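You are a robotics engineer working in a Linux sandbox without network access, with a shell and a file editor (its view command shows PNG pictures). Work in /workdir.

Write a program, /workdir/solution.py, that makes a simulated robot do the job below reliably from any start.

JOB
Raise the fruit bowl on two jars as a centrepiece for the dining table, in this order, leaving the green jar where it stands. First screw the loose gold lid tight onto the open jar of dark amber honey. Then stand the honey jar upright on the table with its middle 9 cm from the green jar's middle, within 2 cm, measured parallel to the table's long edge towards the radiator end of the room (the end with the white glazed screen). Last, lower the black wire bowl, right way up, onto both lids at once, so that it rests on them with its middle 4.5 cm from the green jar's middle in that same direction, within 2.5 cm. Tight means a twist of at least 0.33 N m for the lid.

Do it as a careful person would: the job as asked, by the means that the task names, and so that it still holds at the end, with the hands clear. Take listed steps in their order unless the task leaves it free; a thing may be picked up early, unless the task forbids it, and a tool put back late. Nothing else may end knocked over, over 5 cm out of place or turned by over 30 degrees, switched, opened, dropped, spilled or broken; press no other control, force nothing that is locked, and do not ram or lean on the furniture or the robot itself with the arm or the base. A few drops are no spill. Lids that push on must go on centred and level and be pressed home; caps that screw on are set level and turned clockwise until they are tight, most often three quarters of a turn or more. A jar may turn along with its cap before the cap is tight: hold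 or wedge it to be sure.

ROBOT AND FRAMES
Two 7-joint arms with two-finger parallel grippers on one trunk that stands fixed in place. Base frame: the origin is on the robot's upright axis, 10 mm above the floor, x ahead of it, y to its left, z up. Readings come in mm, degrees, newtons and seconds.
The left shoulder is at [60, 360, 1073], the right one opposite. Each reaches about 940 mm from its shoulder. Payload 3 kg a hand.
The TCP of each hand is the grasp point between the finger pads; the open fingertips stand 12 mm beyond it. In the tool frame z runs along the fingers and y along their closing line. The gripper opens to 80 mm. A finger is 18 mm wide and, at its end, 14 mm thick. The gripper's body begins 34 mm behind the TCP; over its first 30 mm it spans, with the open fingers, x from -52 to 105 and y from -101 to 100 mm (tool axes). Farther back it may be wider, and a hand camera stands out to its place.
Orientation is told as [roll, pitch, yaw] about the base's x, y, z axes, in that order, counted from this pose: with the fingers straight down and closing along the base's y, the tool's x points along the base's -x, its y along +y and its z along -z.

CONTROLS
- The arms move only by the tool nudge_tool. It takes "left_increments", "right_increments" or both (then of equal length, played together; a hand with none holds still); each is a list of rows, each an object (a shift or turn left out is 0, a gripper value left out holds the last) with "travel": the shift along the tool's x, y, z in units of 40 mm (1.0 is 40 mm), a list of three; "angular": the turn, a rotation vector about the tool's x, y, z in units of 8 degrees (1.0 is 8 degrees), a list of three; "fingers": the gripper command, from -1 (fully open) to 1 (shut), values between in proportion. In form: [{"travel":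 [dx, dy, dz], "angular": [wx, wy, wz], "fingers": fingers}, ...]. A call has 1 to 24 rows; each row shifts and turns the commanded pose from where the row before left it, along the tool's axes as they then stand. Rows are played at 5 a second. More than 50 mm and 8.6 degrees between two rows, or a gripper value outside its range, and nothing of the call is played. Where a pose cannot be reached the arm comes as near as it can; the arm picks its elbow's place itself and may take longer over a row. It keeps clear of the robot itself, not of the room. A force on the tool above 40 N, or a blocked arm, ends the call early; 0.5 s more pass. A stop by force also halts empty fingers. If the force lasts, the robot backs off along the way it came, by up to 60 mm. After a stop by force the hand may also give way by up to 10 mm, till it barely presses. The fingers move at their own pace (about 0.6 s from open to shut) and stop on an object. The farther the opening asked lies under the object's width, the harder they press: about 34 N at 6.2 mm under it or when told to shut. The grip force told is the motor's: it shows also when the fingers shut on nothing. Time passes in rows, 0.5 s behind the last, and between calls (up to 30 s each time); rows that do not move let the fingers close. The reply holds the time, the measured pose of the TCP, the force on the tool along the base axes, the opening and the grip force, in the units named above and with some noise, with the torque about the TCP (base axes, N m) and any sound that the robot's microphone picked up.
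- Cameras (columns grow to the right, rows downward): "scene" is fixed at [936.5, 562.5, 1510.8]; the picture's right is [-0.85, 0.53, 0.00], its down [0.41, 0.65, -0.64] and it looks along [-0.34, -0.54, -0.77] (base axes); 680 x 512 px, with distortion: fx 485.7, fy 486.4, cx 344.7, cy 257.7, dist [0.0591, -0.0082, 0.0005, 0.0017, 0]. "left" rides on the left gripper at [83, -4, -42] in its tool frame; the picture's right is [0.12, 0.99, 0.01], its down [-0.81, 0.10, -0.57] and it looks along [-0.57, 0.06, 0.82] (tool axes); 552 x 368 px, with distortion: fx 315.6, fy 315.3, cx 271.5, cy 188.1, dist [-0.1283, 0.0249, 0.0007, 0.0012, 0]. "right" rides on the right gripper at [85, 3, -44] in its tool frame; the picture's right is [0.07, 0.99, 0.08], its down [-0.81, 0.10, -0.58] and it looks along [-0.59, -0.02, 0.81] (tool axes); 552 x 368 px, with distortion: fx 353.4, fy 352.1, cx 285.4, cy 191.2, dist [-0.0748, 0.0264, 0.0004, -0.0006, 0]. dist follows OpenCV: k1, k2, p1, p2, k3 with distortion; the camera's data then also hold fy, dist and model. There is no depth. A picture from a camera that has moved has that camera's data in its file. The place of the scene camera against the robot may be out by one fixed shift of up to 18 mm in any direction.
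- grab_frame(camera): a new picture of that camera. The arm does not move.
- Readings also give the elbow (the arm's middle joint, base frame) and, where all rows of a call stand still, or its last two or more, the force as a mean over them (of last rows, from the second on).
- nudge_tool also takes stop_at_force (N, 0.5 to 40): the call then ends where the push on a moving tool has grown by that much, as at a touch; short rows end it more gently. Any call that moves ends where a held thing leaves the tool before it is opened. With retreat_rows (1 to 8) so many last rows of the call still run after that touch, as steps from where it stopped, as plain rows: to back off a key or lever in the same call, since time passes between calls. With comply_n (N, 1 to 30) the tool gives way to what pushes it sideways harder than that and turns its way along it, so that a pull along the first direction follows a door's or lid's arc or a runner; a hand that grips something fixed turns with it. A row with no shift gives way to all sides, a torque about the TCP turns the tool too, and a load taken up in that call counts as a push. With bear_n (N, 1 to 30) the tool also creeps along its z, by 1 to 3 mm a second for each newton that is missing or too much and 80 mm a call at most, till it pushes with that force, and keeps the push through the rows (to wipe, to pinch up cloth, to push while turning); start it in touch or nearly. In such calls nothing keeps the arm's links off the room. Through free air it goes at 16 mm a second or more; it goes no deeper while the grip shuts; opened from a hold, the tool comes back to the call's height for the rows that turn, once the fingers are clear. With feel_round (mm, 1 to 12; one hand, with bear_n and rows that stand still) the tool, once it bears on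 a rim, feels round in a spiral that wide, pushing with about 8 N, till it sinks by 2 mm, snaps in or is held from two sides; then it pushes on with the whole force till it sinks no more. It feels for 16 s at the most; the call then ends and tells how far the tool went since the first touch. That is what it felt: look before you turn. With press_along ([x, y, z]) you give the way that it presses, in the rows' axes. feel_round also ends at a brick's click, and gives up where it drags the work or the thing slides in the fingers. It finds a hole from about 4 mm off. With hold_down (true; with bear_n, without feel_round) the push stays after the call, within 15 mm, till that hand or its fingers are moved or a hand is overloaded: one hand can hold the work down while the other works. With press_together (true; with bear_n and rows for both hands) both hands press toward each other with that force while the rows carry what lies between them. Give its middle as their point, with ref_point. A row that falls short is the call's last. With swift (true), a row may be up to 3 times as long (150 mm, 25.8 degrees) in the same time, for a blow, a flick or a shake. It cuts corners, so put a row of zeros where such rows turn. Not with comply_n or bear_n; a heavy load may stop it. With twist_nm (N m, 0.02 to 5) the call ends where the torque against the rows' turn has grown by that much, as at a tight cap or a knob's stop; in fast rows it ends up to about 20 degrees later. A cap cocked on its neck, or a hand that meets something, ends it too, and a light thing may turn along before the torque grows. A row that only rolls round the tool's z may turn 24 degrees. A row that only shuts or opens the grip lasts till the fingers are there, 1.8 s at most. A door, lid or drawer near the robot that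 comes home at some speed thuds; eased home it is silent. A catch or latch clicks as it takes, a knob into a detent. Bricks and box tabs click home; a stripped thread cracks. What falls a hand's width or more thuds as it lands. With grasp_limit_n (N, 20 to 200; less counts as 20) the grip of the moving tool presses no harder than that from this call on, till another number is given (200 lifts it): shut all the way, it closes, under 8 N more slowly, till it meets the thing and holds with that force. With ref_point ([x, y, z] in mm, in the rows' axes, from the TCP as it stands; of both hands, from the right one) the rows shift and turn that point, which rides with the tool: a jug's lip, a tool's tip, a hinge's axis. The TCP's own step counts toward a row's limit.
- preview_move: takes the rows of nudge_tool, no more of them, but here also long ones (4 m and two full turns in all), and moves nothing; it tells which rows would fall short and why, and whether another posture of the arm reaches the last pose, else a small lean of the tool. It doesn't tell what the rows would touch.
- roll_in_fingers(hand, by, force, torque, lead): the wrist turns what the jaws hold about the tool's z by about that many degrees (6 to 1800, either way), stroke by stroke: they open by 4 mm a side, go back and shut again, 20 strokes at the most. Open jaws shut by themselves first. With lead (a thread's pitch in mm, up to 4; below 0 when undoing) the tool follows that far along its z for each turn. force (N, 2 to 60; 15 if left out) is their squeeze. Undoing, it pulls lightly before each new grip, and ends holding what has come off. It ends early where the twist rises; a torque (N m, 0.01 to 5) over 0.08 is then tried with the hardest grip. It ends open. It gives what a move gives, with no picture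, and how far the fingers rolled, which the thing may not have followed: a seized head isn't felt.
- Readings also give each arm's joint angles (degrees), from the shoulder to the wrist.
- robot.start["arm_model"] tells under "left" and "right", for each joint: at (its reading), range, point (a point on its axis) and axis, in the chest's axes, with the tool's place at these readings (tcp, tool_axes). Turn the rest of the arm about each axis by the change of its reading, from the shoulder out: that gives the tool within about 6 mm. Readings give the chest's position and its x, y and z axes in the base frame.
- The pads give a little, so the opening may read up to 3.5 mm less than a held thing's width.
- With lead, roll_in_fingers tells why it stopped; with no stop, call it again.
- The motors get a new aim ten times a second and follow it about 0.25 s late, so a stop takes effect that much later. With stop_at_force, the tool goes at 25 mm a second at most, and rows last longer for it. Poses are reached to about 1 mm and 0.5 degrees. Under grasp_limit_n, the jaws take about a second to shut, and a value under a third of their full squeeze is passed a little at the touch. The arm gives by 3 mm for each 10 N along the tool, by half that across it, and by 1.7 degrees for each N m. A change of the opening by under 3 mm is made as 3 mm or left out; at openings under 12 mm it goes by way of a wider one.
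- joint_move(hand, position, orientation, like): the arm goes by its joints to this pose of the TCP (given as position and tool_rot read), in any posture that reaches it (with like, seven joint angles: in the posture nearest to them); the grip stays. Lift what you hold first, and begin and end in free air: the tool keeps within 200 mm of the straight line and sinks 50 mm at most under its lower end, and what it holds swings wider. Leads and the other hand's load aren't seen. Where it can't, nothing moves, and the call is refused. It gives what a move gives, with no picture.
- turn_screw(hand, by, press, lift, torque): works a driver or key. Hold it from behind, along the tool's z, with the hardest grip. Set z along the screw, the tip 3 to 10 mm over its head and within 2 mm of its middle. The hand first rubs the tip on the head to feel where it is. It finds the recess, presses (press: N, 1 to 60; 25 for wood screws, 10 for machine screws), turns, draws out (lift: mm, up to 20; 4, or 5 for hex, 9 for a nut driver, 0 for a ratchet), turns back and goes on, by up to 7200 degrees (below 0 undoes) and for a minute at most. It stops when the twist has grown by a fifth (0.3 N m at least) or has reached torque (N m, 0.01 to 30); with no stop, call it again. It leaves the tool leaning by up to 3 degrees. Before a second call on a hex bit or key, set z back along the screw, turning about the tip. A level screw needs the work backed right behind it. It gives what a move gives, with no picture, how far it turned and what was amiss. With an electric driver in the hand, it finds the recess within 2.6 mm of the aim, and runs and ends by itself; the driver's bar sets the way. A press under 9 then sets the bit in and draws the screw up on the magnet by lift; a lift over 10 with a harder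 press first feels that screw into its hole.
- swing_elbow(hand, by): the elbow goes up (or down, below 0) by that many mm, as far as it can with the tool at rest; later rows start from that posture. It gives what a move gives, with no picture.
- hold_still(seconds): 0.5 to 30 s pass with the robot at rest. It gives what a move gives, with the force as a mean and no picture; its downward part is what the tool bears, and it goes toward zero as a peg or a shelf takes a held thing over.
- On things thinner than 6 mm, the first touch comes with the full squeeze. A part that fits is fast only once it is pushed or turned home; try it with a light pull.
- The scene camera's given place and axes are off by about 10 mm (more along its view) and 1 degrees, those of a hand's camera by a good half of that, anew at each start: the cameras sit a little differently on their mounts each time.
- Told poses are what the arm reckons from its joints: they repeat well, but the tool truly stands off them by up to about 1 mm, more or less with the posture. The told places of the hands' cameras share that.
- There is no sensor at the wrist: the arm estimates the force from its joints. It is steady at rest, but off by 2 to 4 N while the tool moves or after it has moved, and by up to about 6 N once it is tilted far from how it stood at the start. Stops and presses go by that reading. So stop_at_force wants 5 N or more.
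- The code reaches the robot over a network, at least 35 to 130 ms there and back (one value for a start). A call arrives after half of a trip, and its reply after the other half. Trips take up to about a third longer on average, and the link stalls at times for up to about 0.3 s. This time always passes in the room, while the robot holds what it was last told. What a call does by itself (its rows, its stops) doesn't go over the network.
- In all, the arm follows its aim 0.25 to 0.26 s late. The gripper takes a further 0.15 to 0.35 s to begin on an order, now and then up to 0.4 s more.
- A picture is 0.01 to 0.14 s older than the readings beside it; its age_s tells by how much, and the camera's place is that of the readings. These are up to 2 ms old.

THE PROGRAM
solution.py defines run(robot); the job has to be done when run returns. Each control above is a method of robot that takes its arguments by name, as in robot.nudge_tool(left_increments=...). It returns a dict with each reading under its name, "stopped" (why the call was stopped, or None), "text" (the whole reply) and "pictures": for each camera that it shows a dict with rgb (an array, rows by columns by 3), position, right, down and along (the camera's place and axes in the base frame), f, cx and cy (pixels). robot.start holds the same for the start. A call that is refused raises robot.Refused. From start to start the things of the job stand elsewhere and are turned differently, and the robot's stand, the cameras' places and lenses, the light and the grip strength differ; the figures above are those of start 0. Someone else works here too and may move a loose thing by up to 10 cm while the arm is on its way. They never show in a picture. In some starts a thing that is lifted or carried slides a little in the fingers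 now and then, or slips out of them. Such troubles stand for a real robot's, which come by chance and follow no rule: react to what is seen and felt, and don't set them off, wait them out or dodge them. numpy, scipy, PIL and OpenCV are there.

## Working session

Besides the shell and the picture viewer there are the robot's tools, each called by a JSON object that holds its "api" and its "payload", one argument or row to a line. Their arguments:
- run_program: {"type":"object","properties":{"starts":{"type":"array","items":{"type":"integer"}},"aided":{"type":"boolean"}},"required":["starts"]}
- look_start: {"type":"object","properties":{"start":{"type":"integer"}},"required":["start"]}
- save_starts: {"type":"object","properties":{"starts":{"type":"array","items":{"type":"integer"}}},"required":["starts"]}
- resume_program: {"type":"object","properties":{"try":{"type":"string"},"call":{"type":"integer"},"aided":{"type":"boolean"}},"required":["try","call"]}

Start 0 reads:
time: 0.0
left_position: [531.3, 232.1, 1068.6]
left_tool_rot: [0.0, 0.0, 0.0]
left_wrist_force: [0.0, 0.0, 0.0]
left_wrist_torque: [0.0, 0.0, 0.0]
left_gripper_width: 80.0
left_grasp_force: 0.1
left_joint angles: [8.7, -9.9, 6.3, 130.1, 1.3, 59.7, 14.3]
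left_elbow: [85.1, 347.1, 1398.0]
right_position: [505.0, -261.7, 1023.2]
right_tool_rot: [0.0, 0.0, 0.0]
right_wrist_force: [0.0, 0.0, 0.0]
right_wrist_torque: [0.0, 0.0, 0.0]
right_gripper_width: 80.0
right_grasp_force: 0.0
right_joint angles: [5.6, -12.4, 6.7, 139.9, 1.8, 52.5, 11.1]
right_elbow: [71.1, -349.1, 1399.0]
chest position: [-0.0, -0.0, 1072.9]
chest axes: [[1.0, 0.0, 0.0], [0.0, 1.0, 0.0], [0.0, 0.0, 1.0]]
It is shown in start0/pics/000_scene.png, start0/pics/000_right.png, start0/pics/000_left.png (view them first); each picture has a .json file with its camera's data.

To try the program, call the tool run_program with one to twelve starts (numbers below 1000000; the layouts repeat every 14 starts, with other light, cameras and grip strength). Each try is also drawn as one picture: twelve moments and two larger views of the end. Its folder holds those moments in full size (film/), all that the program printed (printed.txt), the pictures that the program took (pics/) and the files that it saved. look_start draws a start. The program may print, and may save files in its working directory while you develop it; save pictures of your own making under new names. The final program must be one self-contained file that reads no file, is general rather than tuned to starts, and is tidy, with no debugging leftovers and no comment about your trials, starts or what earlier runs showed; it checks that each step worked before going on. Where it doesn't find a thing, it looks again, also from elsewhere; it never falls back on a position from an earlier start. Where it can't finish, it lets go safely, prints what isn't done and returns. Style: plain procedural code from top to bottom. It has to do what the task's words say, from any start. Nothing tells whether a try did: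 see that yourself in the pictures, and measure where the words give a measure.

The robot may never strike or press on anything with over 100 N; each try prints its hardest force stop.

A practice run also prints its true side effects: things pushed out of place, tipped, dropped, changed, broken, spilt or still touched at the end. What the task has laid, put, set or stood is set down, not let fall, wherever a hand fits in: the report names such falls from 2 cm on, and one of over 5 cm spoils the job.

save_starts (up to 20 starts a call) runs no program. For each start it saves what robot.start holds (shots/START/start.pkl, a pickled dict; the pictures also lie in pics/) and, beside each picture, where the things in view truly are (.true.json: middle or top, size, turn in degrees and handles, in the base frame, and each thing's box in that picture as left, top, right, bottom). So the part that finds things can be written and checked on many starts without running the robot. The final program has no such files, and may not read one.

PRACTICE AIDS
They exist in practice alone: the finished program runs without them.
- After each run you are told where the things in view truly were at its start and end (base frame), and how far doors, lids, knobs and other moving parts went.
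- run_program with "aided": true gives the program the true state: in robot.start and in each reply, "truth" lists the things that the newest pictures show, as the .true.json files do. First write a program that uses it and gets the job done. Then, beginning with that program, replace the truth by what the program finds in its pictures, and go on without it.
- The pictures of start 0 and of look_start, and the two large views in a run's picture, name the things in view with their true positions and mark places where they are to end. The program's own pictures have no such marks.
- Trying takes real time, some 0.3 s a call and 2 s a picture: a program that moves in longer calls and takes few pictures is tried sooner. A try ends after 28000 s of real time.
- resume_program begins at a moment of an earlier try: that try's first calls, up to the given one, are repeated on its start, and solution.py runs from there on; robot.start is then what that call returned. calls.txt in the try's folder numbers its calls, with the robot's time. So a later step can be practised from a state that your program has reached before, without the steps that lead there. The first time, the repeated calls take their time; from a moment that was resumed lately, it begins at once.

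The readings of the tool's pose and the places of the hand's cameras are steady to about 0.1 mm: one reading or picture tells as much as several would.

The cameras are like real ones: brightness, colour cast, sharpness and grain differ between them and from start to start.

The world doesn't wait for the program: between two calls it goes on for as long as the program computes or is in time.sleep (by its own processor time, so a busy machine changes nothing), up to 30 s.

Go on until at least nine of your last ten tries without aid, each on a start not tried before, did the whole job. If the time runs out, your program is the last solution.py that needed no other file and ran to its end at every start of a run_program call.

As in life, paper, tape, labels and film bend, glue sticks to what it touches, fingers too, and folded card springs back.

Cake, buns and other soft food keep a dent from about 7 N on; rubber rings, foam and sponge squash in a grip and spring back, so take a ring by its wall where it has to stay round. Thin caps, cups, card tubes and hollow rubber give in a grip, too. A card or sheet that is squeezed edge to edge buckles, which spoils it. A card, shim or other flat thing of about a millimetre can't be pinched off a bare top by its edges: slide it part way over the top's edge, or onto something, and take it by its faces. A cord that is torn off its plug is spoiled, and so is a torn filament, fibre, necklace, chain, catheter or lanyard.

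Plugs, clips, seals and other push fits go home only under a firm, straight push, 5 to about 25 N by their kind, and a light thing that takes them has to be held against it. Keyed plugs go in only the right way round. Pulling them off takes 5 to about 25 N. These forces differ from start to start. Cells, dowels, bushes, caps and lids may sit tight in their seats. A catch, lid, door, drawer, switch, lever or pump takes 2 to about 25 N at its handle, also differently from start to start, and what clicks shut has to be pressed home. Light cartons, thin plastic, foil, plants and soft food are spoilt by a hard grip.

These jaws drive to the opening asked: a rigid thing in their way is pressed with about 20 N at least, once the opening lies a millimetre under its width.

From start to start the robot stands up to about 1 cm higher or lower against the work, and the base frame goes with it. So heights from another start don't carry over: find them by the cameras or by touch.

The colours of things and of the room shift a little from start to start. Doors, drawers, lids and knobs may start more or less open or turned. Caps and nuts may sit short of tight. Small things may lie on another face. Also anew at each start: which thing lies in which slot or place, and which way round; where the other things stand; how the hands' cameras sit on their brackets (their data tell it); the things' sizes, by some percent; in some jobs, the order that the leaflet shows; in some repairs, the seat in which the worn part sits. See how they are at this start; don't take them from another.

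```bash
cd /workdir; ls -laR . | head -50; cat start0/pics/*.json; nproc; free -g; python3 -c "import cv2, scipy, numpy; print(cv2.__version__, scipy.__version__, numpy.__version__)"
```

```text
.:
total 16
drwxr-xr-x  4 agent agent 4096 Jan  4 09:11 .
drwxr-xr-x 22 root  root  4096 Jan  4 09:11 ..
drwxr-xr-x  2 agent agent 4096 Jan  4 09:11 pics
drwxr-xr-x  3 agent agent 4096 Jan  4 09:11 start0

./pics:
total 8
drwxr-xr-x 2 agent agent 4096 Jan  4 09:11 .
drwxr-xr-x 4 agent agent 4096 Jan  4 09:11 ..

./start0:
total 12
drwxr-xr-x 3 agent agent 4096 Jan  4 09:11 .
drwxr-xr-x 4 agent agent 4096 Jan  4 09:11 ..
drwxr-xr-x 2 agent agent 4096 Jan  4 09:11 pics

./start0/pics:
total 1064
drwxr-xr-x 2 agent agent   4096 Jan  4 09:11 .
drwxr-xr-x 3 agent agent   4096 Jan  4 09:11 ..
-rw-r--r-- 1 agent agent    274 Jan  1  1970 000_left.json
-rw-r--r-- 1 agent agent 273072 Jan  1  1970 000_left.png
-rw-r--r-- 1 agent agent    277 Jan  1  1970 000_right.json
-rw-r--r-- 1 agent agent 256658 Jan  1  1970 000_right.png
-rw-r--r-- 1 agent agent    270 Jan  1  1970 000_scene.json
-rw-r--r-- 1 agent agent 536306 Jan  1  1970 000_scene.png
{"position": [448.3, 227.9, 1110.0], "right": [-0.1177, 0.993, -0.0087], "down": [0.8149, 0.1016, 0.5706], "along": [0.5675, 0.0601, -0.8212], "f": 315.6, "cx": 271.5, "cy": 188.1, "fy": 315.3, "dist": [-0.1283, 0.0249, 0.0007, 0.0012, 0], "model": "radial", "age_s": 0.033}{"position": [421.0, -259.8, 1066.7], "right": [-0.0695, 0.9942, -0.0822], "down": [0.8076, 0.1044, 0.5805], "along": [0.5857, -0.026, -0.8102], "f": 353.4, "cx": 285.4, "cy": 191.2, "fy": 352.1, "dist": [-0.0748, 0.0264, 0.0004, -0.0006, 0], "model": "radial", "age_s": 0.025}{"position": [936.5, 562.5, 1510.8], "right": [-0.8465, 0.5324, 0.0], "down": [0.41, 0.6519, -0.6379], "along":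 [-0.3396, -0.54, -0.7701], "f": 485.7, "cx": 344.7, "cy": 257.7, "fy": 486.4, "dist": [0.0591, -0.0082, 0.0005, 0.0017, 0], "model": "radial", "age_s": 0.083}2
               total        used        free      shared  buff/cache   available
Mem:               3           0           3           0           0           3
Swap:              0           0           0
4.12.0 1.16.1 2.3.5
```

View /workdir/start0/pics/000_scene.png

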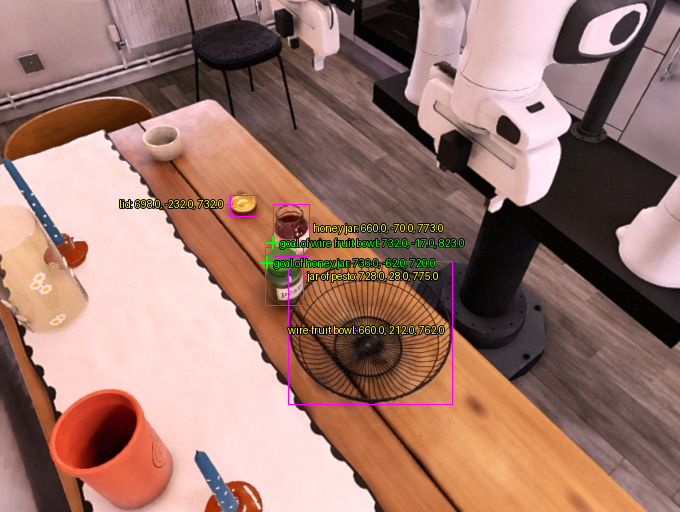

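View /workdir/start0/pics/000_right.png

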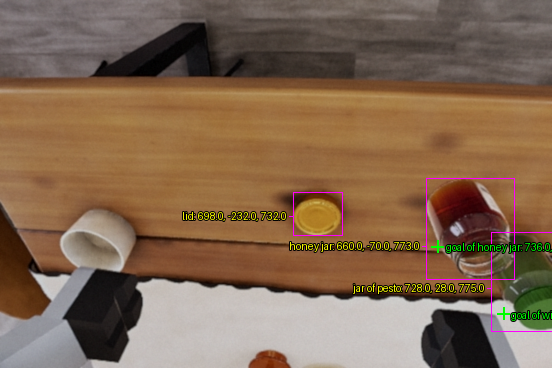

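View /workdir/start0/pics/000_left.png

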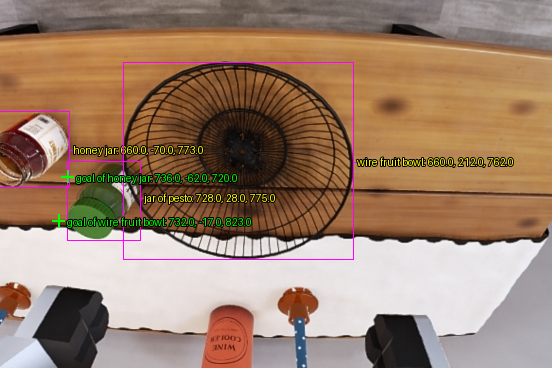

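{"api": "save_starts", "payload": {
  "starts": [0,1,2,3,4,5,6,7,8,9,10,11,12,13,14,15,16,17,18,19]
}}

```text
shots/0: start.pkl, pics/000_scene.true.json, pics/000_right.true.json, pics/000_left.true.json
shots/1: start.pkl, pics/000_scene.true.json, pics/000_right.true.json, pics/000_left.true.json
shots/2: start.pkl, pics/000_scene.true.json, pics/000_right.true.json, pics/000_left.true.json
shots/3: start.pkl, pics/000_scene.true.json, pics/000_right.true.json, pics/000_left.true.json
shots/4: start.pkl, pics/000_scene.true.json, pics/000_right.true.json, pics/000_left.true.json
shots/5: start.pkl, pics/000_scene.true.json, pics/000_right.true.json, pics/000_left.true.json
shots/6: start.pkl, pics/000_scene.true.json, pics/000_right.true.json, pics/000_left.true.json
shots/7: start.pkl, pics/000_scene.true.json, pics/000_right.true.json, pics/000_left.true.json
shots/8: start.pkl, pics/000_scene.true.json, pics/000_right.true.json, pics/000_left.true.json
shots/9: start.pkl, pics/000_scene.true.json, pics/000_right.true.json, pics/000_left.true.json
shots/10: start.pkl, pics/000_scene.true.json, pics/000_right.true.json, pics/000_left.true.json
shots/11: start.pkl, pics/000_scene.true.json, pics/000_right.true.json, pics/000_left.true.json
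shots/12: start.pkl, pics/000_scene.true.json, pics/000_right.true.json, pics/000_left.true.json
shots/13: start.pkl, pics/000_scene.true.json, pics/000_right.true.json, pics/000_left.true.json
shots/14: start.pkl, pics/000_scene.true.json, pics/000_right.true.json, pics/000_left.true.json
shots/15: start.pkl, pics/000_scene.true.json, pics/000_right.true.json, pics/000_left.true.json
shots/16: start.pkl, pics/000_scene.true.json, pics/000_right.true.json, pics/000_left.true.json
shots/17: start.pkl, pics/000_scene.true.json, pics/000_right.true.json, pics/000_left.true.json
shots/18: start.pkl, pics/000_scene.true.json, pics/000_right.true.json, pics/000_left.true.json
shots/19: start.pkl, pics/000_scene.true.json, pics/000_right.true.json, pics/000_left.true.json
```

```bash
cd /workdir; ls -R shots/0; for c in scene left right; do cat shots/0/pics/000_$c.true.json; echo; done; python3 -c "
import pickle
d=pickle.load(open('shots/0/start.pkl','rb'))
for k,v in d.items():
    if k=='pictures':
        for c,p in v.items(): print(c,{a:(b if a!='rgb' else b.shape) for a,b in p.items()})
    else: print(k,repr(v))
"
```

```text
shots/0:
pics
start.pkl

shots/0/pics:
000_left.json
000_left.png
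000_left.true.json
000_right.json
000_right.png
000_right.true.json
000_scene.json
000_scene.png
000_scene.true.json
{"time_s": 0.0, "things": [{"name": "honey jar", "centre": [660.0, -70.0, 773.0], "size": [70.0, 70.0, 96.0], "yaw": 165.0, "tilt": 0, "foot_top_z": [725.0, 821.0], "box": [273, 204, 309, 256]}, {"name": "dining table", "top": [665.0, 36.0, 725.0], "size": [260.0, 1360.0], "yaw": -175.0}, {"name": "wire fruit bowl", "centre": [660.0, 212.0, 762.0], "size": [274.0, 274.0, 73.0], "yaw": -73.0, "tilt": 0, "foot_top_z": [725.0, 798.0], "box": [288, 261, 452, 404]}, {"name": "lid", "centre": [698.0, -232.0, 732.0], "size": [60.0, 59.0, 14.0], "yaw": -175.0, "tilt": 0, "foot_top_z": [725.0, 739.0], "box": [230, 195, 257, 216]}, {"name": "jar of pesto", "centre": [728.0, 28.0, 775.0], "size": [68.0, 68.0, 100.0], "yaw": -175.0, "tilt": 0, "foot_top_z": [725.0, 825.0], "box": [265, 247, 303, 305]}]}
{"time_s": 0.0, "things": [{"name": "honey jar", "centre": [660.0, -70.0, 773.0], "size": [70.0, 70.0, 96.0], "yaw": 165.0, "tilt": 0, "foot_top_z": [725.0, 821.0], "box": [-19, 111, 69, 187]}, {"name": "dining table", "top": [665.0, 36.0, 725.0], "size": [260.0, 1360.0], "yaw": -175.0}, {"name": "wire fruit bowl", "centre": [660.0, 212.0, 762.0], "size": [274.0, 274.0, 73.0], "yaw": -73.0, "tilt": 0, "foot_top_z": [725.0, 798.0], "box": [123, 62, 353, 259]}, {"name": "lid", "centre": [698.0, -232.0, 732.0], "size": [60.0, 59.0, 14.0], "yaw": -175.0, "tilt": 0, "foot_top_z": [725.0, 739.0]}, {"name": "jar of pesto", "centre": [728.0, 28.0, 775.0], "size": [68.0, 68.0, 100.0], "yaw": -175.0, "tilt": 0, "foot_top_z": [725.0, 825.0], "box": [67, 161, 140, 240]}]}
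{"time_s": 0.0, "things": [{"name": "honey jar", "centre": [660.0, -70.0, 773.0], "size": [70.0, 70.0, 96.0], "yaw": 165.0, "tilt": 0, "foot_top_z": [725.0, 821.0], "box": [426, 178, 514, 279]}, {"name": "dining table", "top": [665.0, 36.0, 725.0], "size": [260.0, 1360.0], "yaw": -175.0}, {"name": "wire fruit bowl", "centre": [660.0, 212.0, 762.0], "size": [274.0, 274.0, 73.0], "yaw": -73.0, "tilt": 0, "foot_top_z": [725.0, 798.0]}, {"name": "lid", "centre": [698.0, -232.0, 732.0], "size": [60.0, 59.0, 14.0], "yaw": -175.0, "tilt": 0, "foot_top_z": [725.0, 739.0], "box": [293, 192, 342, 235]}, {"name": "jar of pesto", "centre": [728.0, 28.0, 775.0], "size": [68.0, 68.0, 100.0], "yaw": -175.0, "tilt": 0, "foot_top_z": [725.0, 825.0], "box": [491, 232, 575, 331]}]}
stopped None
text 'time: 0.0\nleft_position: [531.3, 232.1, 1068.6]\nleft_tool_rot: [0.0, 0.0, 0.0]\nleft_wrist_force: [0.0, 0.0, 0.0]\nleft_wrist_torque: [0.0, 0.0, 0.0]\nleft_gripper_width: 80.0\nleft_grasp_force: 0.1\nleft_joint angles: [8.7, -9.9, 6.3, 130.1, 1.3, 59.7, 14.3]\nleft_elbow: [85.1, 347.1, 1398.0]\nright_position: [505.0, -261.7, 1023.2]\nright_tool_rot: [0.0, 0.0, 0.0]\nright_wrist_force: [0.0, 0.0, 0.0]\nright_wrist_torque: [0.0, 0.0, 0.0]\nright_gripper_width: 80.0\nright_grasp_force: 0.0\nright_joint angles: [5.6, -12.4, 6.7, 139.9, 1.8, 52.5, 11.1]\nright_elbow: [71.1, -349.1, 1399.0]\nchest position: [-0.0, -0.0, 1072.9]\nchest axes: [[1.0, 0.0, 0.0], [0.0, 1.0, 0.0], [0.0, 0.0, 1.0]]'
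time 0.0
left_position [531.3, 232.1, 1068.6]
left_tool_rot [0.0, 0.0, 0.0]
left_wrist_force [0.0, 0.0, 0.0]
left_wrist_torque [0.0, 0.0, 0.0]
left_gripper_width 80.0
left_grasp_force 0.1
left_joint angles [8.7, -9.9, 6.3, 130.1, 1.3, 59.7, 14.3]
left_elbow [85.1, 347.1, 1398.0]
right_position [505.0, -261.7, 1023.2]
right_tool_rot [0.0, 0.0, 0.0]
right_wrist_force [0.0, 0.0, 0.0]
right_wrist_torque [0.0, 0.0, 0.0]
right_gripper_width 80.0
right_grasp_force 0.0
right_joint angles [5.6, -12.4, 6.7, 139.9, 1.8, 52.5, 11.1]
right_elbow [71.1, -349.1, 1399.0]
chest position [-0.0, -0.0, 1072.9]
chest axes [[1.0, 0.0, 0.0], [0.0, 1.0, 0.0], [0.0, 0.0, 1.0]]
scene {'position': array([ 936.5,  562.5, 1510.8]), 'right': array([-0.8465,  0.5324,  0.    ]), 'down': array([ 0.41  ,  0.6519, -0.6379]), 'along': array([-0.3396, -0.54  , -0.7701]), 'f': 485.7, 'cx': 344.7, 'cy': 257.7, 'fy': 486.4, 'dist': array([ 0.0591, -0.0082,  0.0005,  0.0017,  0.    ]), 'model': 'radial', 'age_s': 0.083, 'rgb': (512, 680, 3)}
right {'position': array([ 421. , -259.8, 1066.7]), 'right': array([-0.0695,  0.9942, -0.0822]), 'down': array([0.8076, 0.1044, 0.5805]), 'along': array([ 0.5857, -0.026 , -0.8102]), 'f': 353.4, 'cx': 285.4, 'cy': 191.2, 'fy': 352.1, 'dist': array([-0.0748,  0.0264,  0.0004, -0.0006,  0.    ]), 'model': 'radial', 'age_s': 0.025, 'rgb': (368, 552, 3)}
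left {'position': array([ 448.3,  227.9, 1110. ]), 'right': array([-0.1177,  0.993 , -0.0087]), 'down': array([0.8149, 0.1016, 0.5706]), 'along': array([ 0.5675,  0.0601, -0.8212]), 'f': 315.6, 'cx': 271.5, 'cy': 188.1, 'fy': 315.3, 'dist': array([-0.1283,  0.0249,  0.0007,  0.0012,  0.    ]), 'model': 'radial', 'age_s': 0.033, 'rgb': (368, 552, 3)}
arm_model {'left': {'at': [8.69, -9.87, 6.26, 130.14, 1.25, 59.7, 14.26], 'range': [[-164.0, 164.0], [-99.0, 99.0], [-164.0, 164.0], [6.0, 174.0], [-164.0, 164.0], [-33.0, 179.0], [-209.0, 119.0]], 'point': [[60.0, 360.0, 0.0], [60.0, 360.0, 0.0], [6.4, 368.2, 311.3], [85.0, 347.1, 325.4], [446.2, 253.7, 202.8], [446.2, 253.7, 202.8], [531.5, 232.0, 95.7]], 'axis': [[0.0, 0.0, -1.0], [0.151, 0.9885, 0.0], [0.1695, -0.0259, -0.9852], [0.2563, 0.9664, 0.0187], [-0.8368, 0.2121, 0.5048], [0.2456, 0.9694, -0.0002], [0.0003, 0.0001, 1.0]], 'slides': [False, False, False, False, False, False, False], 'tcp': [531.4, 232.0, -4.3], 'tool_axes': [[-1.0, -0.0007, 0.0003], [-0.0007, 1.0, -0.0001], [-0.0003, -0.0001, -1.0]]}, 'right': {'at': [5.63, -12.39, 6.69, 139.91, 1.78, 52.47, 11.09], 'range': [[-164.0, 164.0], [-99.0, 99.0], [-164.0, 164.0], [6.0, 174.0], [-164.0, 164.0], [-33.0, 179.0], [-209.0, 119.0]], 'point': [[60.0, -360.0, 0.0], [60.0, -360.0, 0.0], [-7.5, -366.6, 308.6], [71.2, -349.2, 326.2], [418.7, -278.7, 157.4], [418.7, -278.7, 157.4], [505.0, -261.8, 50.3]], 'axis': [[0.0, 0.0, 1.0], [-0.098, 0.9952, 0.0], [-0.2135, -0.021, 0.9767], [-0.2106, 0.9773, -0.025], [0.7778, 0.152, -0.6099], [-0.1922, 0.9814, -0.0005], [-0.0008, -0.0006, -1.0]], 'slides': [False, False, False, False, False, False, False], 'tcp': [504.9, -261.9, -49.7], 'tool_axes': [[-1.0, 0.0001, 0.0008], [0.0001, 1.0, -0.0006], [-0.0008, -0.0006, -1.0]]}}
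```

```bash
cd /workdir; mkdir -p tmp; python3 -c "
import cv2,numpy as np
for cam in ['scene','left','right']:
  for k,rg in enumerate([range(0,6),range(6,12),range(12,18)]):
    ims=[cv2.imread(f'shots/{i}/pics/000_{cam}.png') for i in rg]
    for i,im in zip(rg,ims): cv2.putText(im,str(i),(10,30),0,1,(0,255,0),2)
    cv2.imwrite(f'tmp/m_{cam}{k}.png',np.vstack([np.hstack(ims[:3]),np.hstack(ims[3:])]))
"
```

```text
(no output)
```

View /workdir/tmp/m_scene0.png

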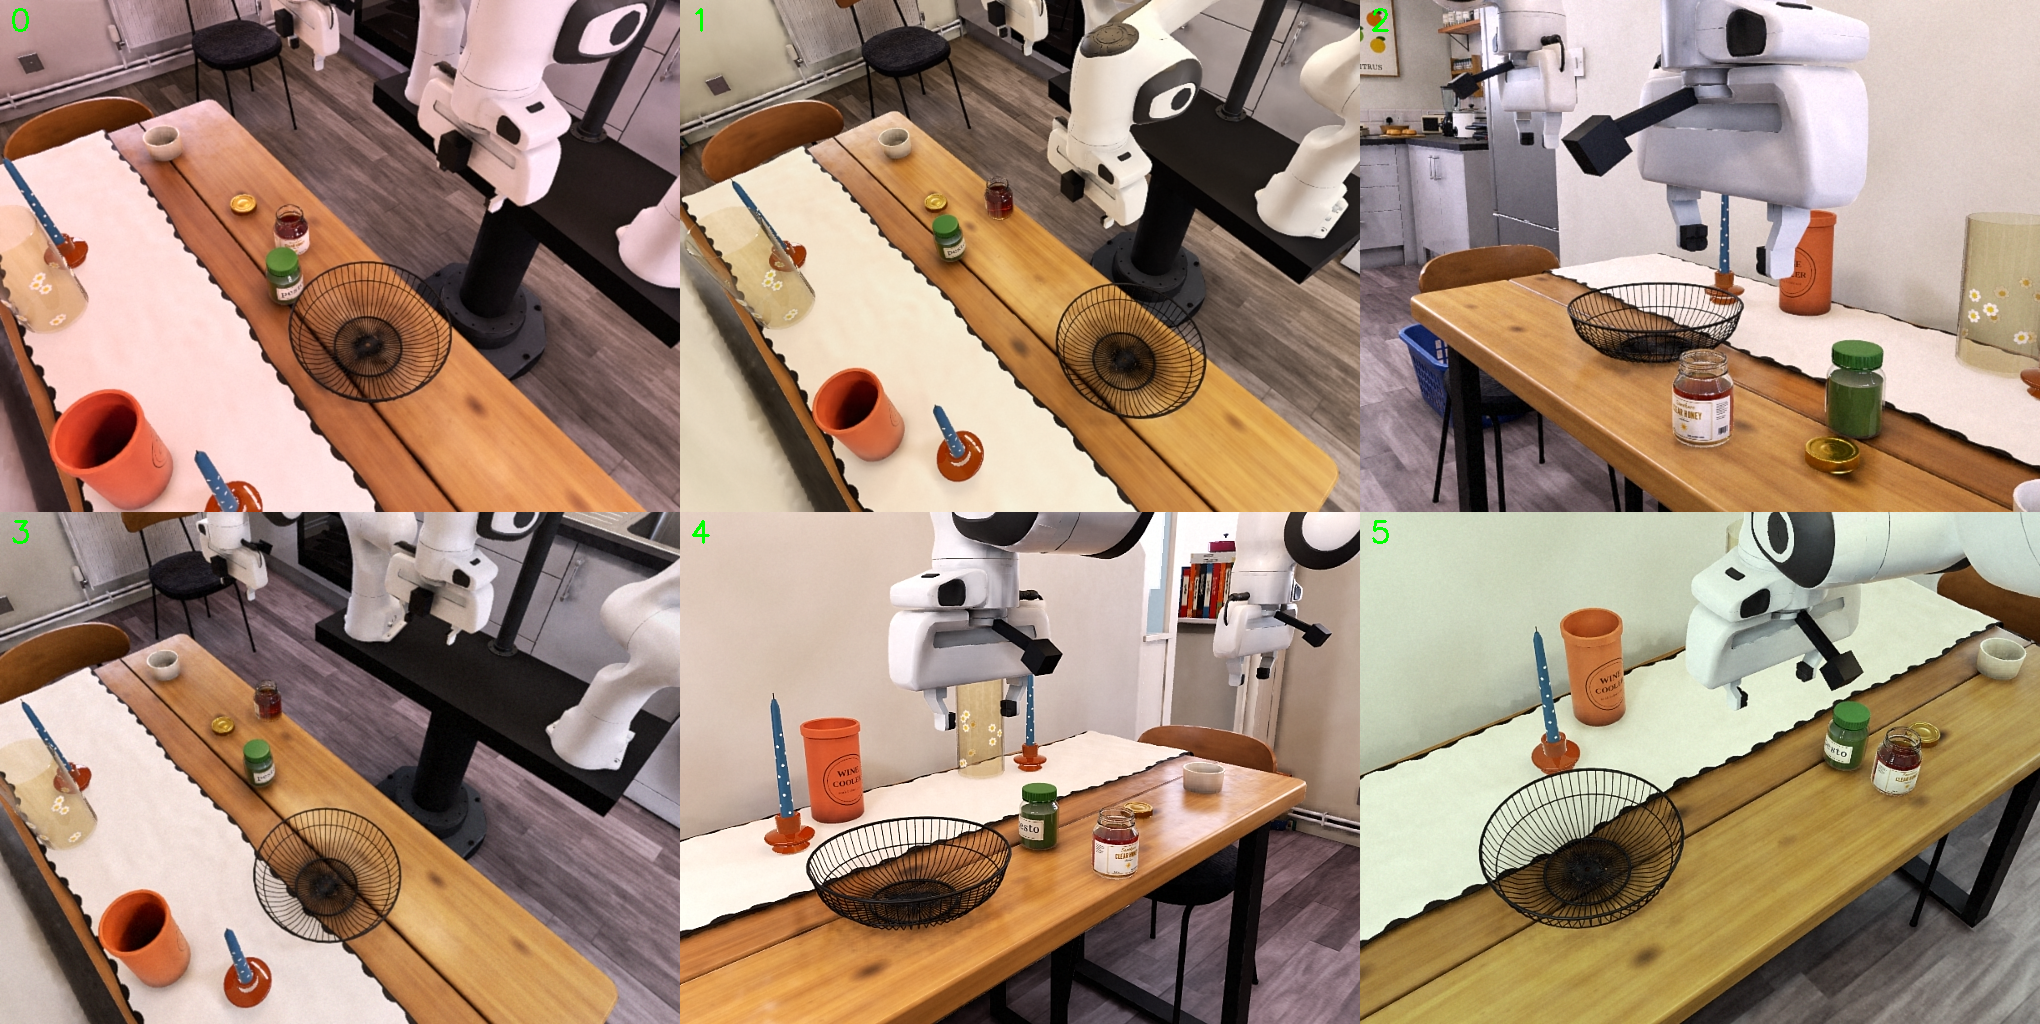

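View /workdir/tmp/m_scene1.png

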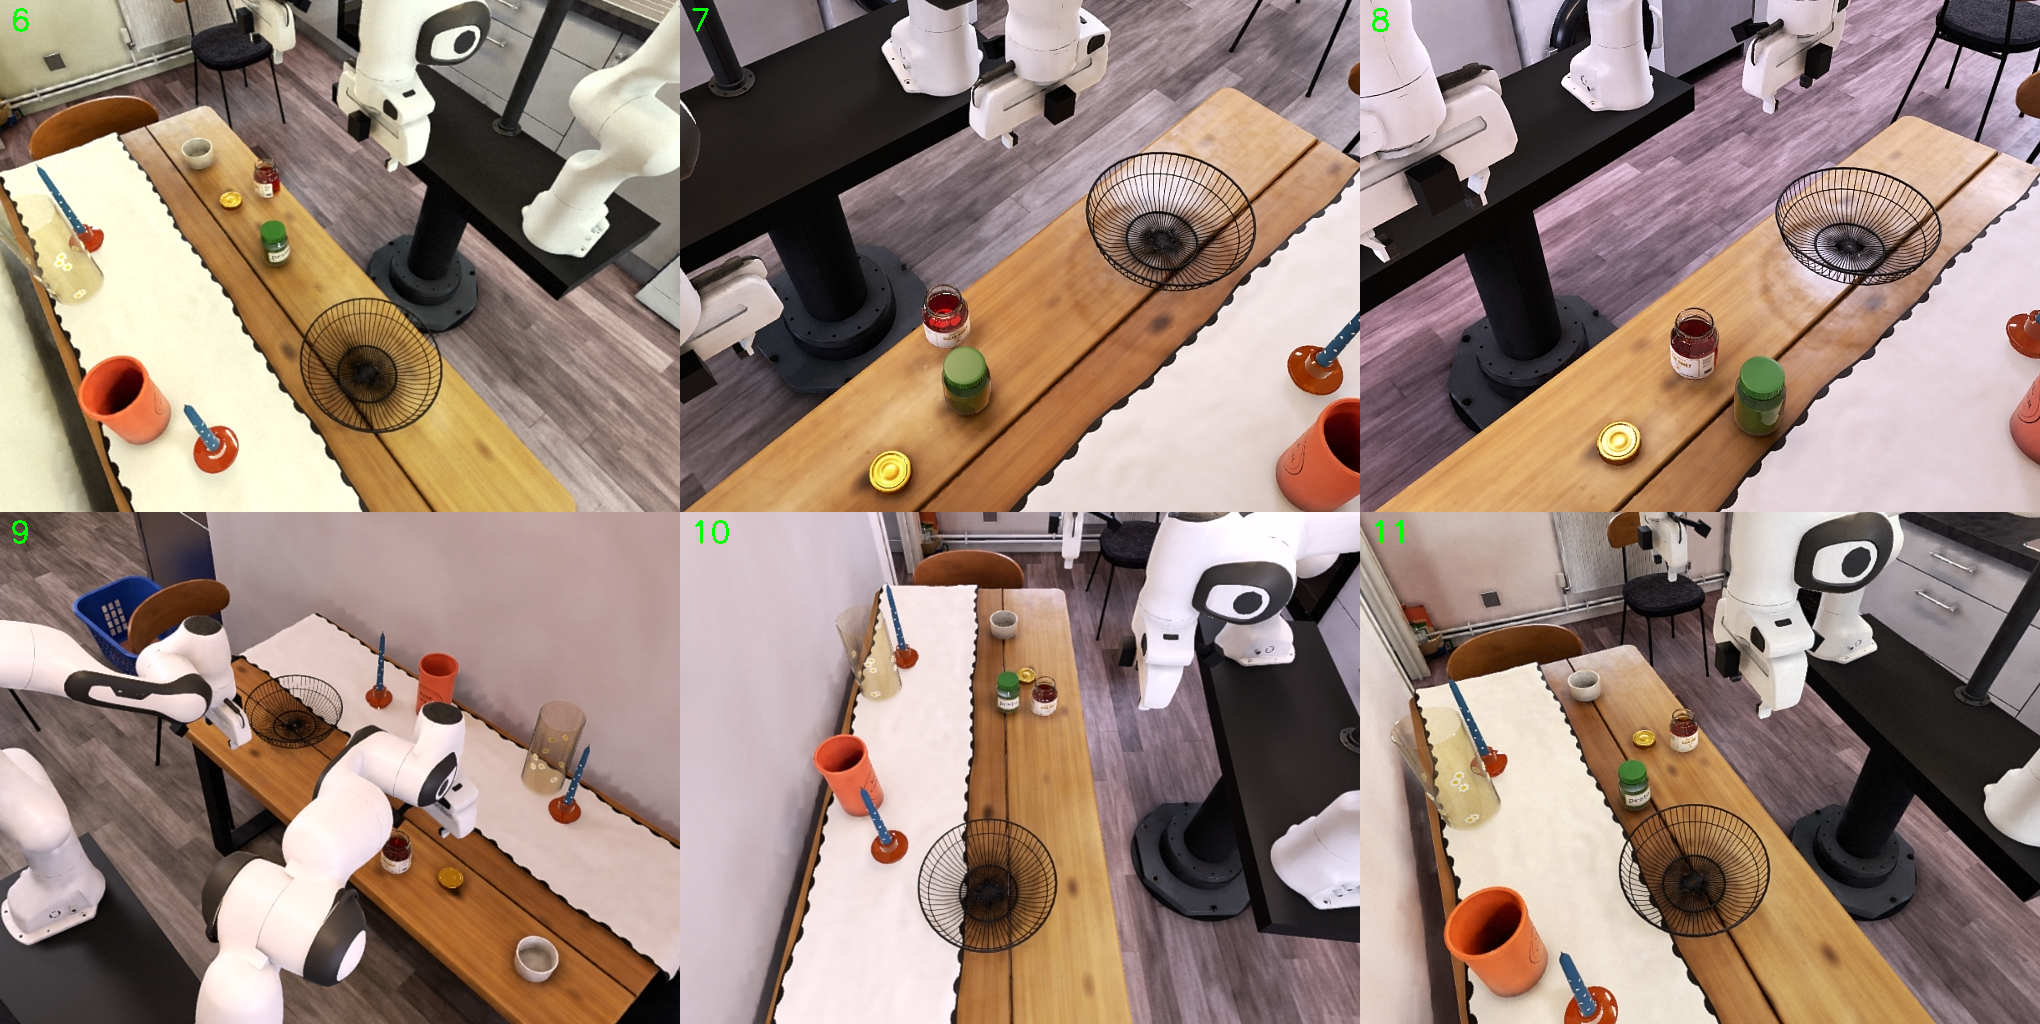

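```bash
cd /workdir; python3 -c "
import json,pickle
for i in range(20):
    T={}
    for c in ['scene','left','right']:
        for t in json.load(open(f'shots/{i}/pics/000_{c}.true.json'))['things']: T[t['name']]=t
    d=pickle.load(open(f'shots/{i}/start.pkl','rb'))
    I=lambda v:[int(x) for x in v]
    print(i,'tab',I(T['dining table']['top']),T['dining table']['yaw'],*[f\"{n[:5]} {I(T[n]['centre'][:2])} {I(T[n]['size'])} t{T[n]['tilt']}\" for n in ['honey jar','lid','jar of pesto','wire fruit bowl']], [n for n in T if n not in ['honey jar','lid','jar of pesto','wire fruit bowl','dining table']])
    print('    ',d['left_position'],d['right_position'],d['left_tool_rot'],d['pictures']['scene']['position'],[d['pictures'][c]['f'] for c in ['scene','left','right']])
"
```

```text
0 tab [665, 36, 725] -175.0 honey [660, -70] [70, 70, 96] t0 lid [698, -232] [60, 59, 14] t0 jar o [728, 28] [68, 68, 100] t0 wire  [660, 212] [274, 274, 73] t0 []
     [531.3, 232.1, 1068.6] [505.0, -261.7, 1023.2] [0.0, 0.0, 0.0] [ 936.5  562.5 1510.8] [485.7, 315.6, 353.4]
1 tab [708, 71, 734] -173.0 honey [627, -80] [70, 70, 96] t0 lid [749, -196] [60, 59, 14] t0 jar o [793, -35] [68, 68, 100] t0 wire  [651, 412] [274, 274, 73] t0 ['spotted candle']
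     [625.2, 236.2, 1017.7] [481.9, -199.0, 1086.0] [0.0, 0.0, 0.0] [1000.2  633.  1576.1] [444.3, 352.8, 331.1]
2 tab [702, 76, 735] -173.0 honey [657, -69] [70, 70, 96] t0 lid [743, -192] [60, 59, 14] t0 jar o [819, -148] [68, 68, 100] t0 wire  [753, 217] [274, 274, 73] t0 ['ramekin']
     [574.8, 217.9, 1068.6] [510.2, -328.8, 1019.7] [0.0, 0.0, 0.0] [ 236.7 -712.8 1103.1] [685.7, 370.1, 352.4]
3 tab [653, -54, 728] 178.0 honey [534, -283] [70, 70, 96] t0 lid [653, -324] [60, 59, 14] t0 jar o [687, -133] [68, 68, 100] t0 wire  [771, 172] [274, 274, 73] t1 ['ramekin']
     [405.4, 60.9, 1103.0] [476.1, -436.2, 1007.1] [-0.1, 0.0, -0.1] [1073.9  447.9 1561.3] [457.7, 317.6, 372.6]
4 tab [676, 60, 738] 180.0 honey [570, 21] [70, 70, 96] t0 lid [686, -210] [60, 59, 14] t0 jar o [724, 27] [68, 68, 100] t0 wire  [710, 298] [274, 274, 73] t0 ['ramekin']
     [554.6, 307.4, 1032.3] [497.2, -223.2, 1023.1] [0.0, 0.0, 0.0] [  33.6  748.6 1172.8] [619.4, 332.8, 311.2]
5 tab [696, 28, 732] -176.0 honey [669, -111] [70, 70, 96] t0 lid [723, -241] [60, 59, 14] t0 jar o [758, -86] [68, 68, 100] t0 wire  [777, 388] [274, 274, 73] t1 []
     [618.8, 213.5, 1080.6] [461.8, -291.5, 1081.8] [0.0, 0.0, 0.0] [ 150.7  631.2 1504.9] [706.5, 295.4, 328.3]
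6 tab [678, 87, 728] -178.0 honey [594, -171] [70, 70, 96] t0 lid [700, -182] [60, 59, 14] t0 jar o [687, 38] [68, 68, 100] t0 wire  [677, 404] [274, 274, 73] t0 ['ramekin']
     [529.6, 173.6, 1087.0] [544.3, -198.4, 1108.7] [-0.1, 0.0, 0.2] [ 956.8  661.  1588.5] [436.5, 335.0, 388.0]
7 tab [655, 109, 743] -173.0 honey [559, 29] [70, 70, 96] t0 lid [697, -158] [60, 59, 14] t0 jar o [665, -7] [68, 68, 100] t0 wire  [636, 419] [274, 274, 73] t0 ['ramekin']
     [502.8, 238.2, 1022.4] [604.1, -273.6, 1064.6] [0.0, 0.0, 0.0] [1014.  -190.3 1689.6] [679.4, 336.3, 317.1]Traceback (most recent call last):
  File "<string>", line 9, in <module>
    print(i,'tab',I(T['dining table']['top']),T['dining table']['yaw'],*[f"{n[:5]} {I(T[n]['centre'][:2])} {I(T[n]['size'])} t{T[n]['tilt']}" for n in ['honey jar','lid','jar of pesto','wire fruit bowl']], [n for n in T if n not in ['honey jar','lid','jar of pesto','wire fruit bowl','dining table']])
                                                                                      ~^^^
KeyError: 'jar of pesto'
```

```bash
cd /workdir; python3 -c "
import json,pickle
for i in range(20):
    T={}
    for c in ['scene','left','right']:
        for t in json.load(open(f'shots/{i}/pics/000_{c}.true.json'))['things']: T[t['name']]=t
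    d=pickle.load(open(f'shots/{i}/start.pkl','rb'))
    I=lambda v:[int(x) for x in v]
    if i>7: print(i,'tab',I(T['dining table']['top']),T['dining table']['yaw'],*[f\"{n[:5]} {I(T[n]['centre'][:2])} {I(T[n]['size'])} t{T[n]['tilt']}\" for n in ['honey jar','lid','jar of pesto','wire fruit bowl'] if n in T])
    print('   ',i, [(n,I(T[n]['centre']),I(T[n]['size'])) for n in T if n not in ['honey jar','lid','jar of pesto','wire fruit bowl','dining table']])
"
```

```text
    0 []
    1 [('spotted candle', [1003, 383, 879], [20, 19, 216])]
    2 [('ramekin', [799, -415, 758], [86, 82, 45])]
    3 [('ramekin', [633, -624, 750], [86, 82, 45])]
    4 [('ramekin', [676, -440, 760], [86, 82, 45])]
    5 []
    6 [('ramekin', [701, -389, 751], [86, 82, 45])]
    7 [('ramekin', [767, -383, 766], [86, 82, 45])]
8 tab [686, 19, 727] 177.0 honey [669, -84] [70, 70, 96] t0 lid [682, -251] [60, 59, 14] t0 wire  [714, 281] [274, 274, 73] t0
    8 []
9 tab [720, 88, 740] -176.0 honey [683, -62] [70, 70, 96] t0 lid [748, -180] [60, 59, 14] t0 jar o [756, 131] [68, 68, 100] t0 wire  [783, 466] [274, 274, 73] t0
    9 [('ramekin', [732, -441, 762], [86, 82, 45])]
10 tab [657, 94, 726] -173.0 honey [642, -59] [70, 70, 96] t0 lid [698, -173] [60, 59, 14] t0 jar o [740, -62] [68, 68, 100] t0 wire  [729, 480] [274, 274, 73] t1
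    10 [('ramekin', [783, -382, 749], [86, 82, 45])]
11 tab [694, 92, 726] -175.0 honey [640, -131] [70, 70, 96] t0 lid [728, -176] [60, 59, 14] t0 jar o [806, -3] [68, 68, 100] t0 wire  [764, 239] [274, 274, 73] t0
    11 [('ramekin', [816, -428, 748], [86, 82, 45])]
12 tab [689, 22, 727] 177.0 honey [571, -208] [70, 70, 96] t0 lid [685, -249] [60, 59, 14] t0 jar o [789, -19] [68, 68, 100] t0 wire  [662, 199] [274, 274, 73] t0
    12 [('ramekin', [644, -499, 749], [86, 82, 45])]
13 tab [693, 36, 734] -179.0 honey [654, -65] [70, 70, 96] t0 lid [710, -234] [60, 59, 14] t0 jar o [750, 110] [68, 68, 100] t0 wire  [747, 422] [274, 274, 73] t0
    13 [('ramekin', [686, -454, 757], [86, 82, 45])]
14 tab [665, 36, 725] -175.0 honey [660, -70] [70, 70, 96] t0 lid [698, -232] [60, 59, 14] t0 jar o [728, 28] [68, 68, 100] t0 wire  [660, 212] [274, 274, 73] t0
    14 []
15 tab [708, 71, 734] -173.0 honey [627, -80] [70, 70, 96] t0 lid [749, -196] [60, 59, 14] t0 jar o [793, -35] [68, 68, 100] t0 wire  [651, 412] [274, 274, 73] t0
    15 []
16 tab [702, 76, 735] -173.0 honey [657, -69] [70, 70, 96] t0 lid [743, -192] [60, 59, 14] t0 jar o [819, -148] [68, 68, 100] t0 wire  [753, 217] [274, 274, 73] t0
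    16 [('ramekin', [799, -415, 758], [86, 82, 45])]
17 tab [653, -53, 728] 178.0 honey [534, -283] [70, 70, 96] t0 lid [653, -324] [60, 59, 14] t0 jar o [687, -133] [68, 68, 100] t0 wire  [770, 172] [274, 274, 73] t1
    17 []
18 tab [676, 60, 738] 180.0 honey [570, 21] [70, 70, 96] t0 lid [686, -210] [60, 59, 14] t0 jar o [724, 27] [68, 68, 100] t0 wire  [710, 298] [274, 274, 73] t0
    18 [('ramekin', [676, -440, 760], [86, 82, 45])]
19 tab [696, 28, 732] -176.0 honey [669, -111] [70, 70, 96] t0 lid [723, -241] [60, 59, 14] t0 jar o [758, -86] [68, 68, 100] t0 wire  [777, 388] [274, 274, 73] t1
    19 []
```

View /workdir/tmp/m_right0.png

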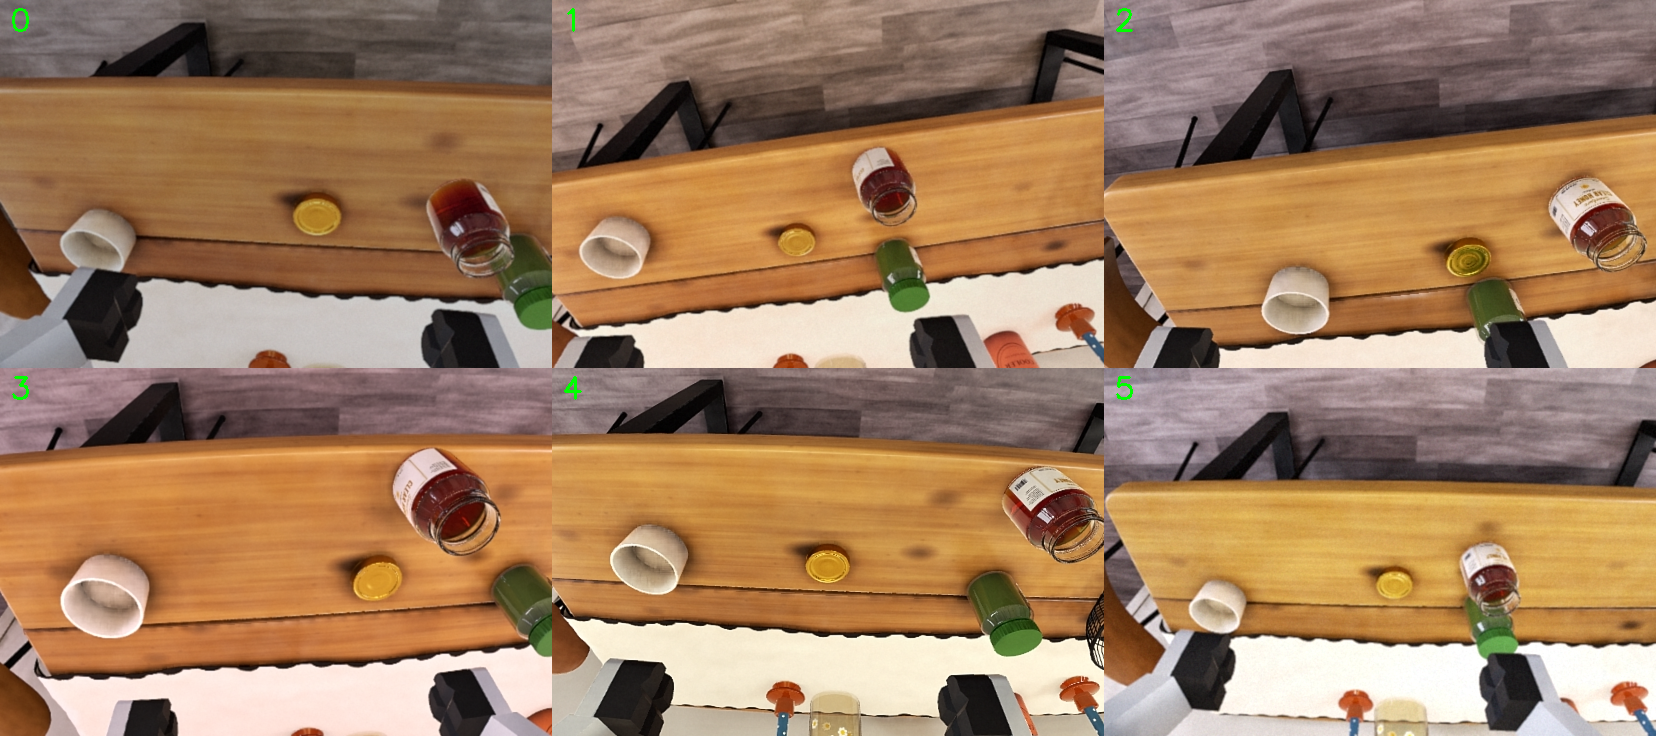

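```bash
cd /workdir; python3 -c "
import json,pickle,numpy as np
np.set_printoptions(precision=2,suppress=True,linewidth=200)
R0=np.diag([-1.,1,-1])
A=[]
for i in range(20):
    d=pickle.load(open(f'shots/{i}/start.pkl','rb'))
    for h in ['left','right']:
        p=d['pictures'][h]
        A.append(np.r_[R0@(p['position']-d[h+'_position']),R0@p['along'],R0@p['right'],p['f'],p['dist'][0],d[h+'_position']])
A=np.array(A);print(A.min(0));print(A.max(0));print(A.mean(0))
import cv2
a=cv2.imread('shots/2/pics/000_scene.png')[0:300,180:530]
b=cv2.imread('shots/7/pics/000_scene.png')[0:170,260:460]
c=cv2.imread('shots/10/pics/000_scene.png')[20:220,420:600]
d=cv2.imread('shots/8/pics/000_scene.png')[60:270,0:200]
f=lambda x:cv2.resize(x,(int(x.shape[1]*450/x.shape[0]),450),interpolation=cv2.INTER_CUBIC)
cv2.imwrite('tmp/a.png',np.hstack([f(a),f(b),f(c),f(d)]))
"
```

```text
[  81.1    -7.9   -47.1    -0.63   -0.06    0.77   -0.11    0.99   -0.09  295.4    -0.14  405.4  -436.2  1007.1 ]
[  93.8     6.3   -40.2    -0.49    0.07    0.87    0.12    1.      0.08  388.     -0.06  648.4   307.4  1111.  ]
[  87.96   -1.19  -43.48   -0.57    0.      0.82    0.      1.     -0.    335.74   -0.1   542.04  -31.73 1062.75]
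```

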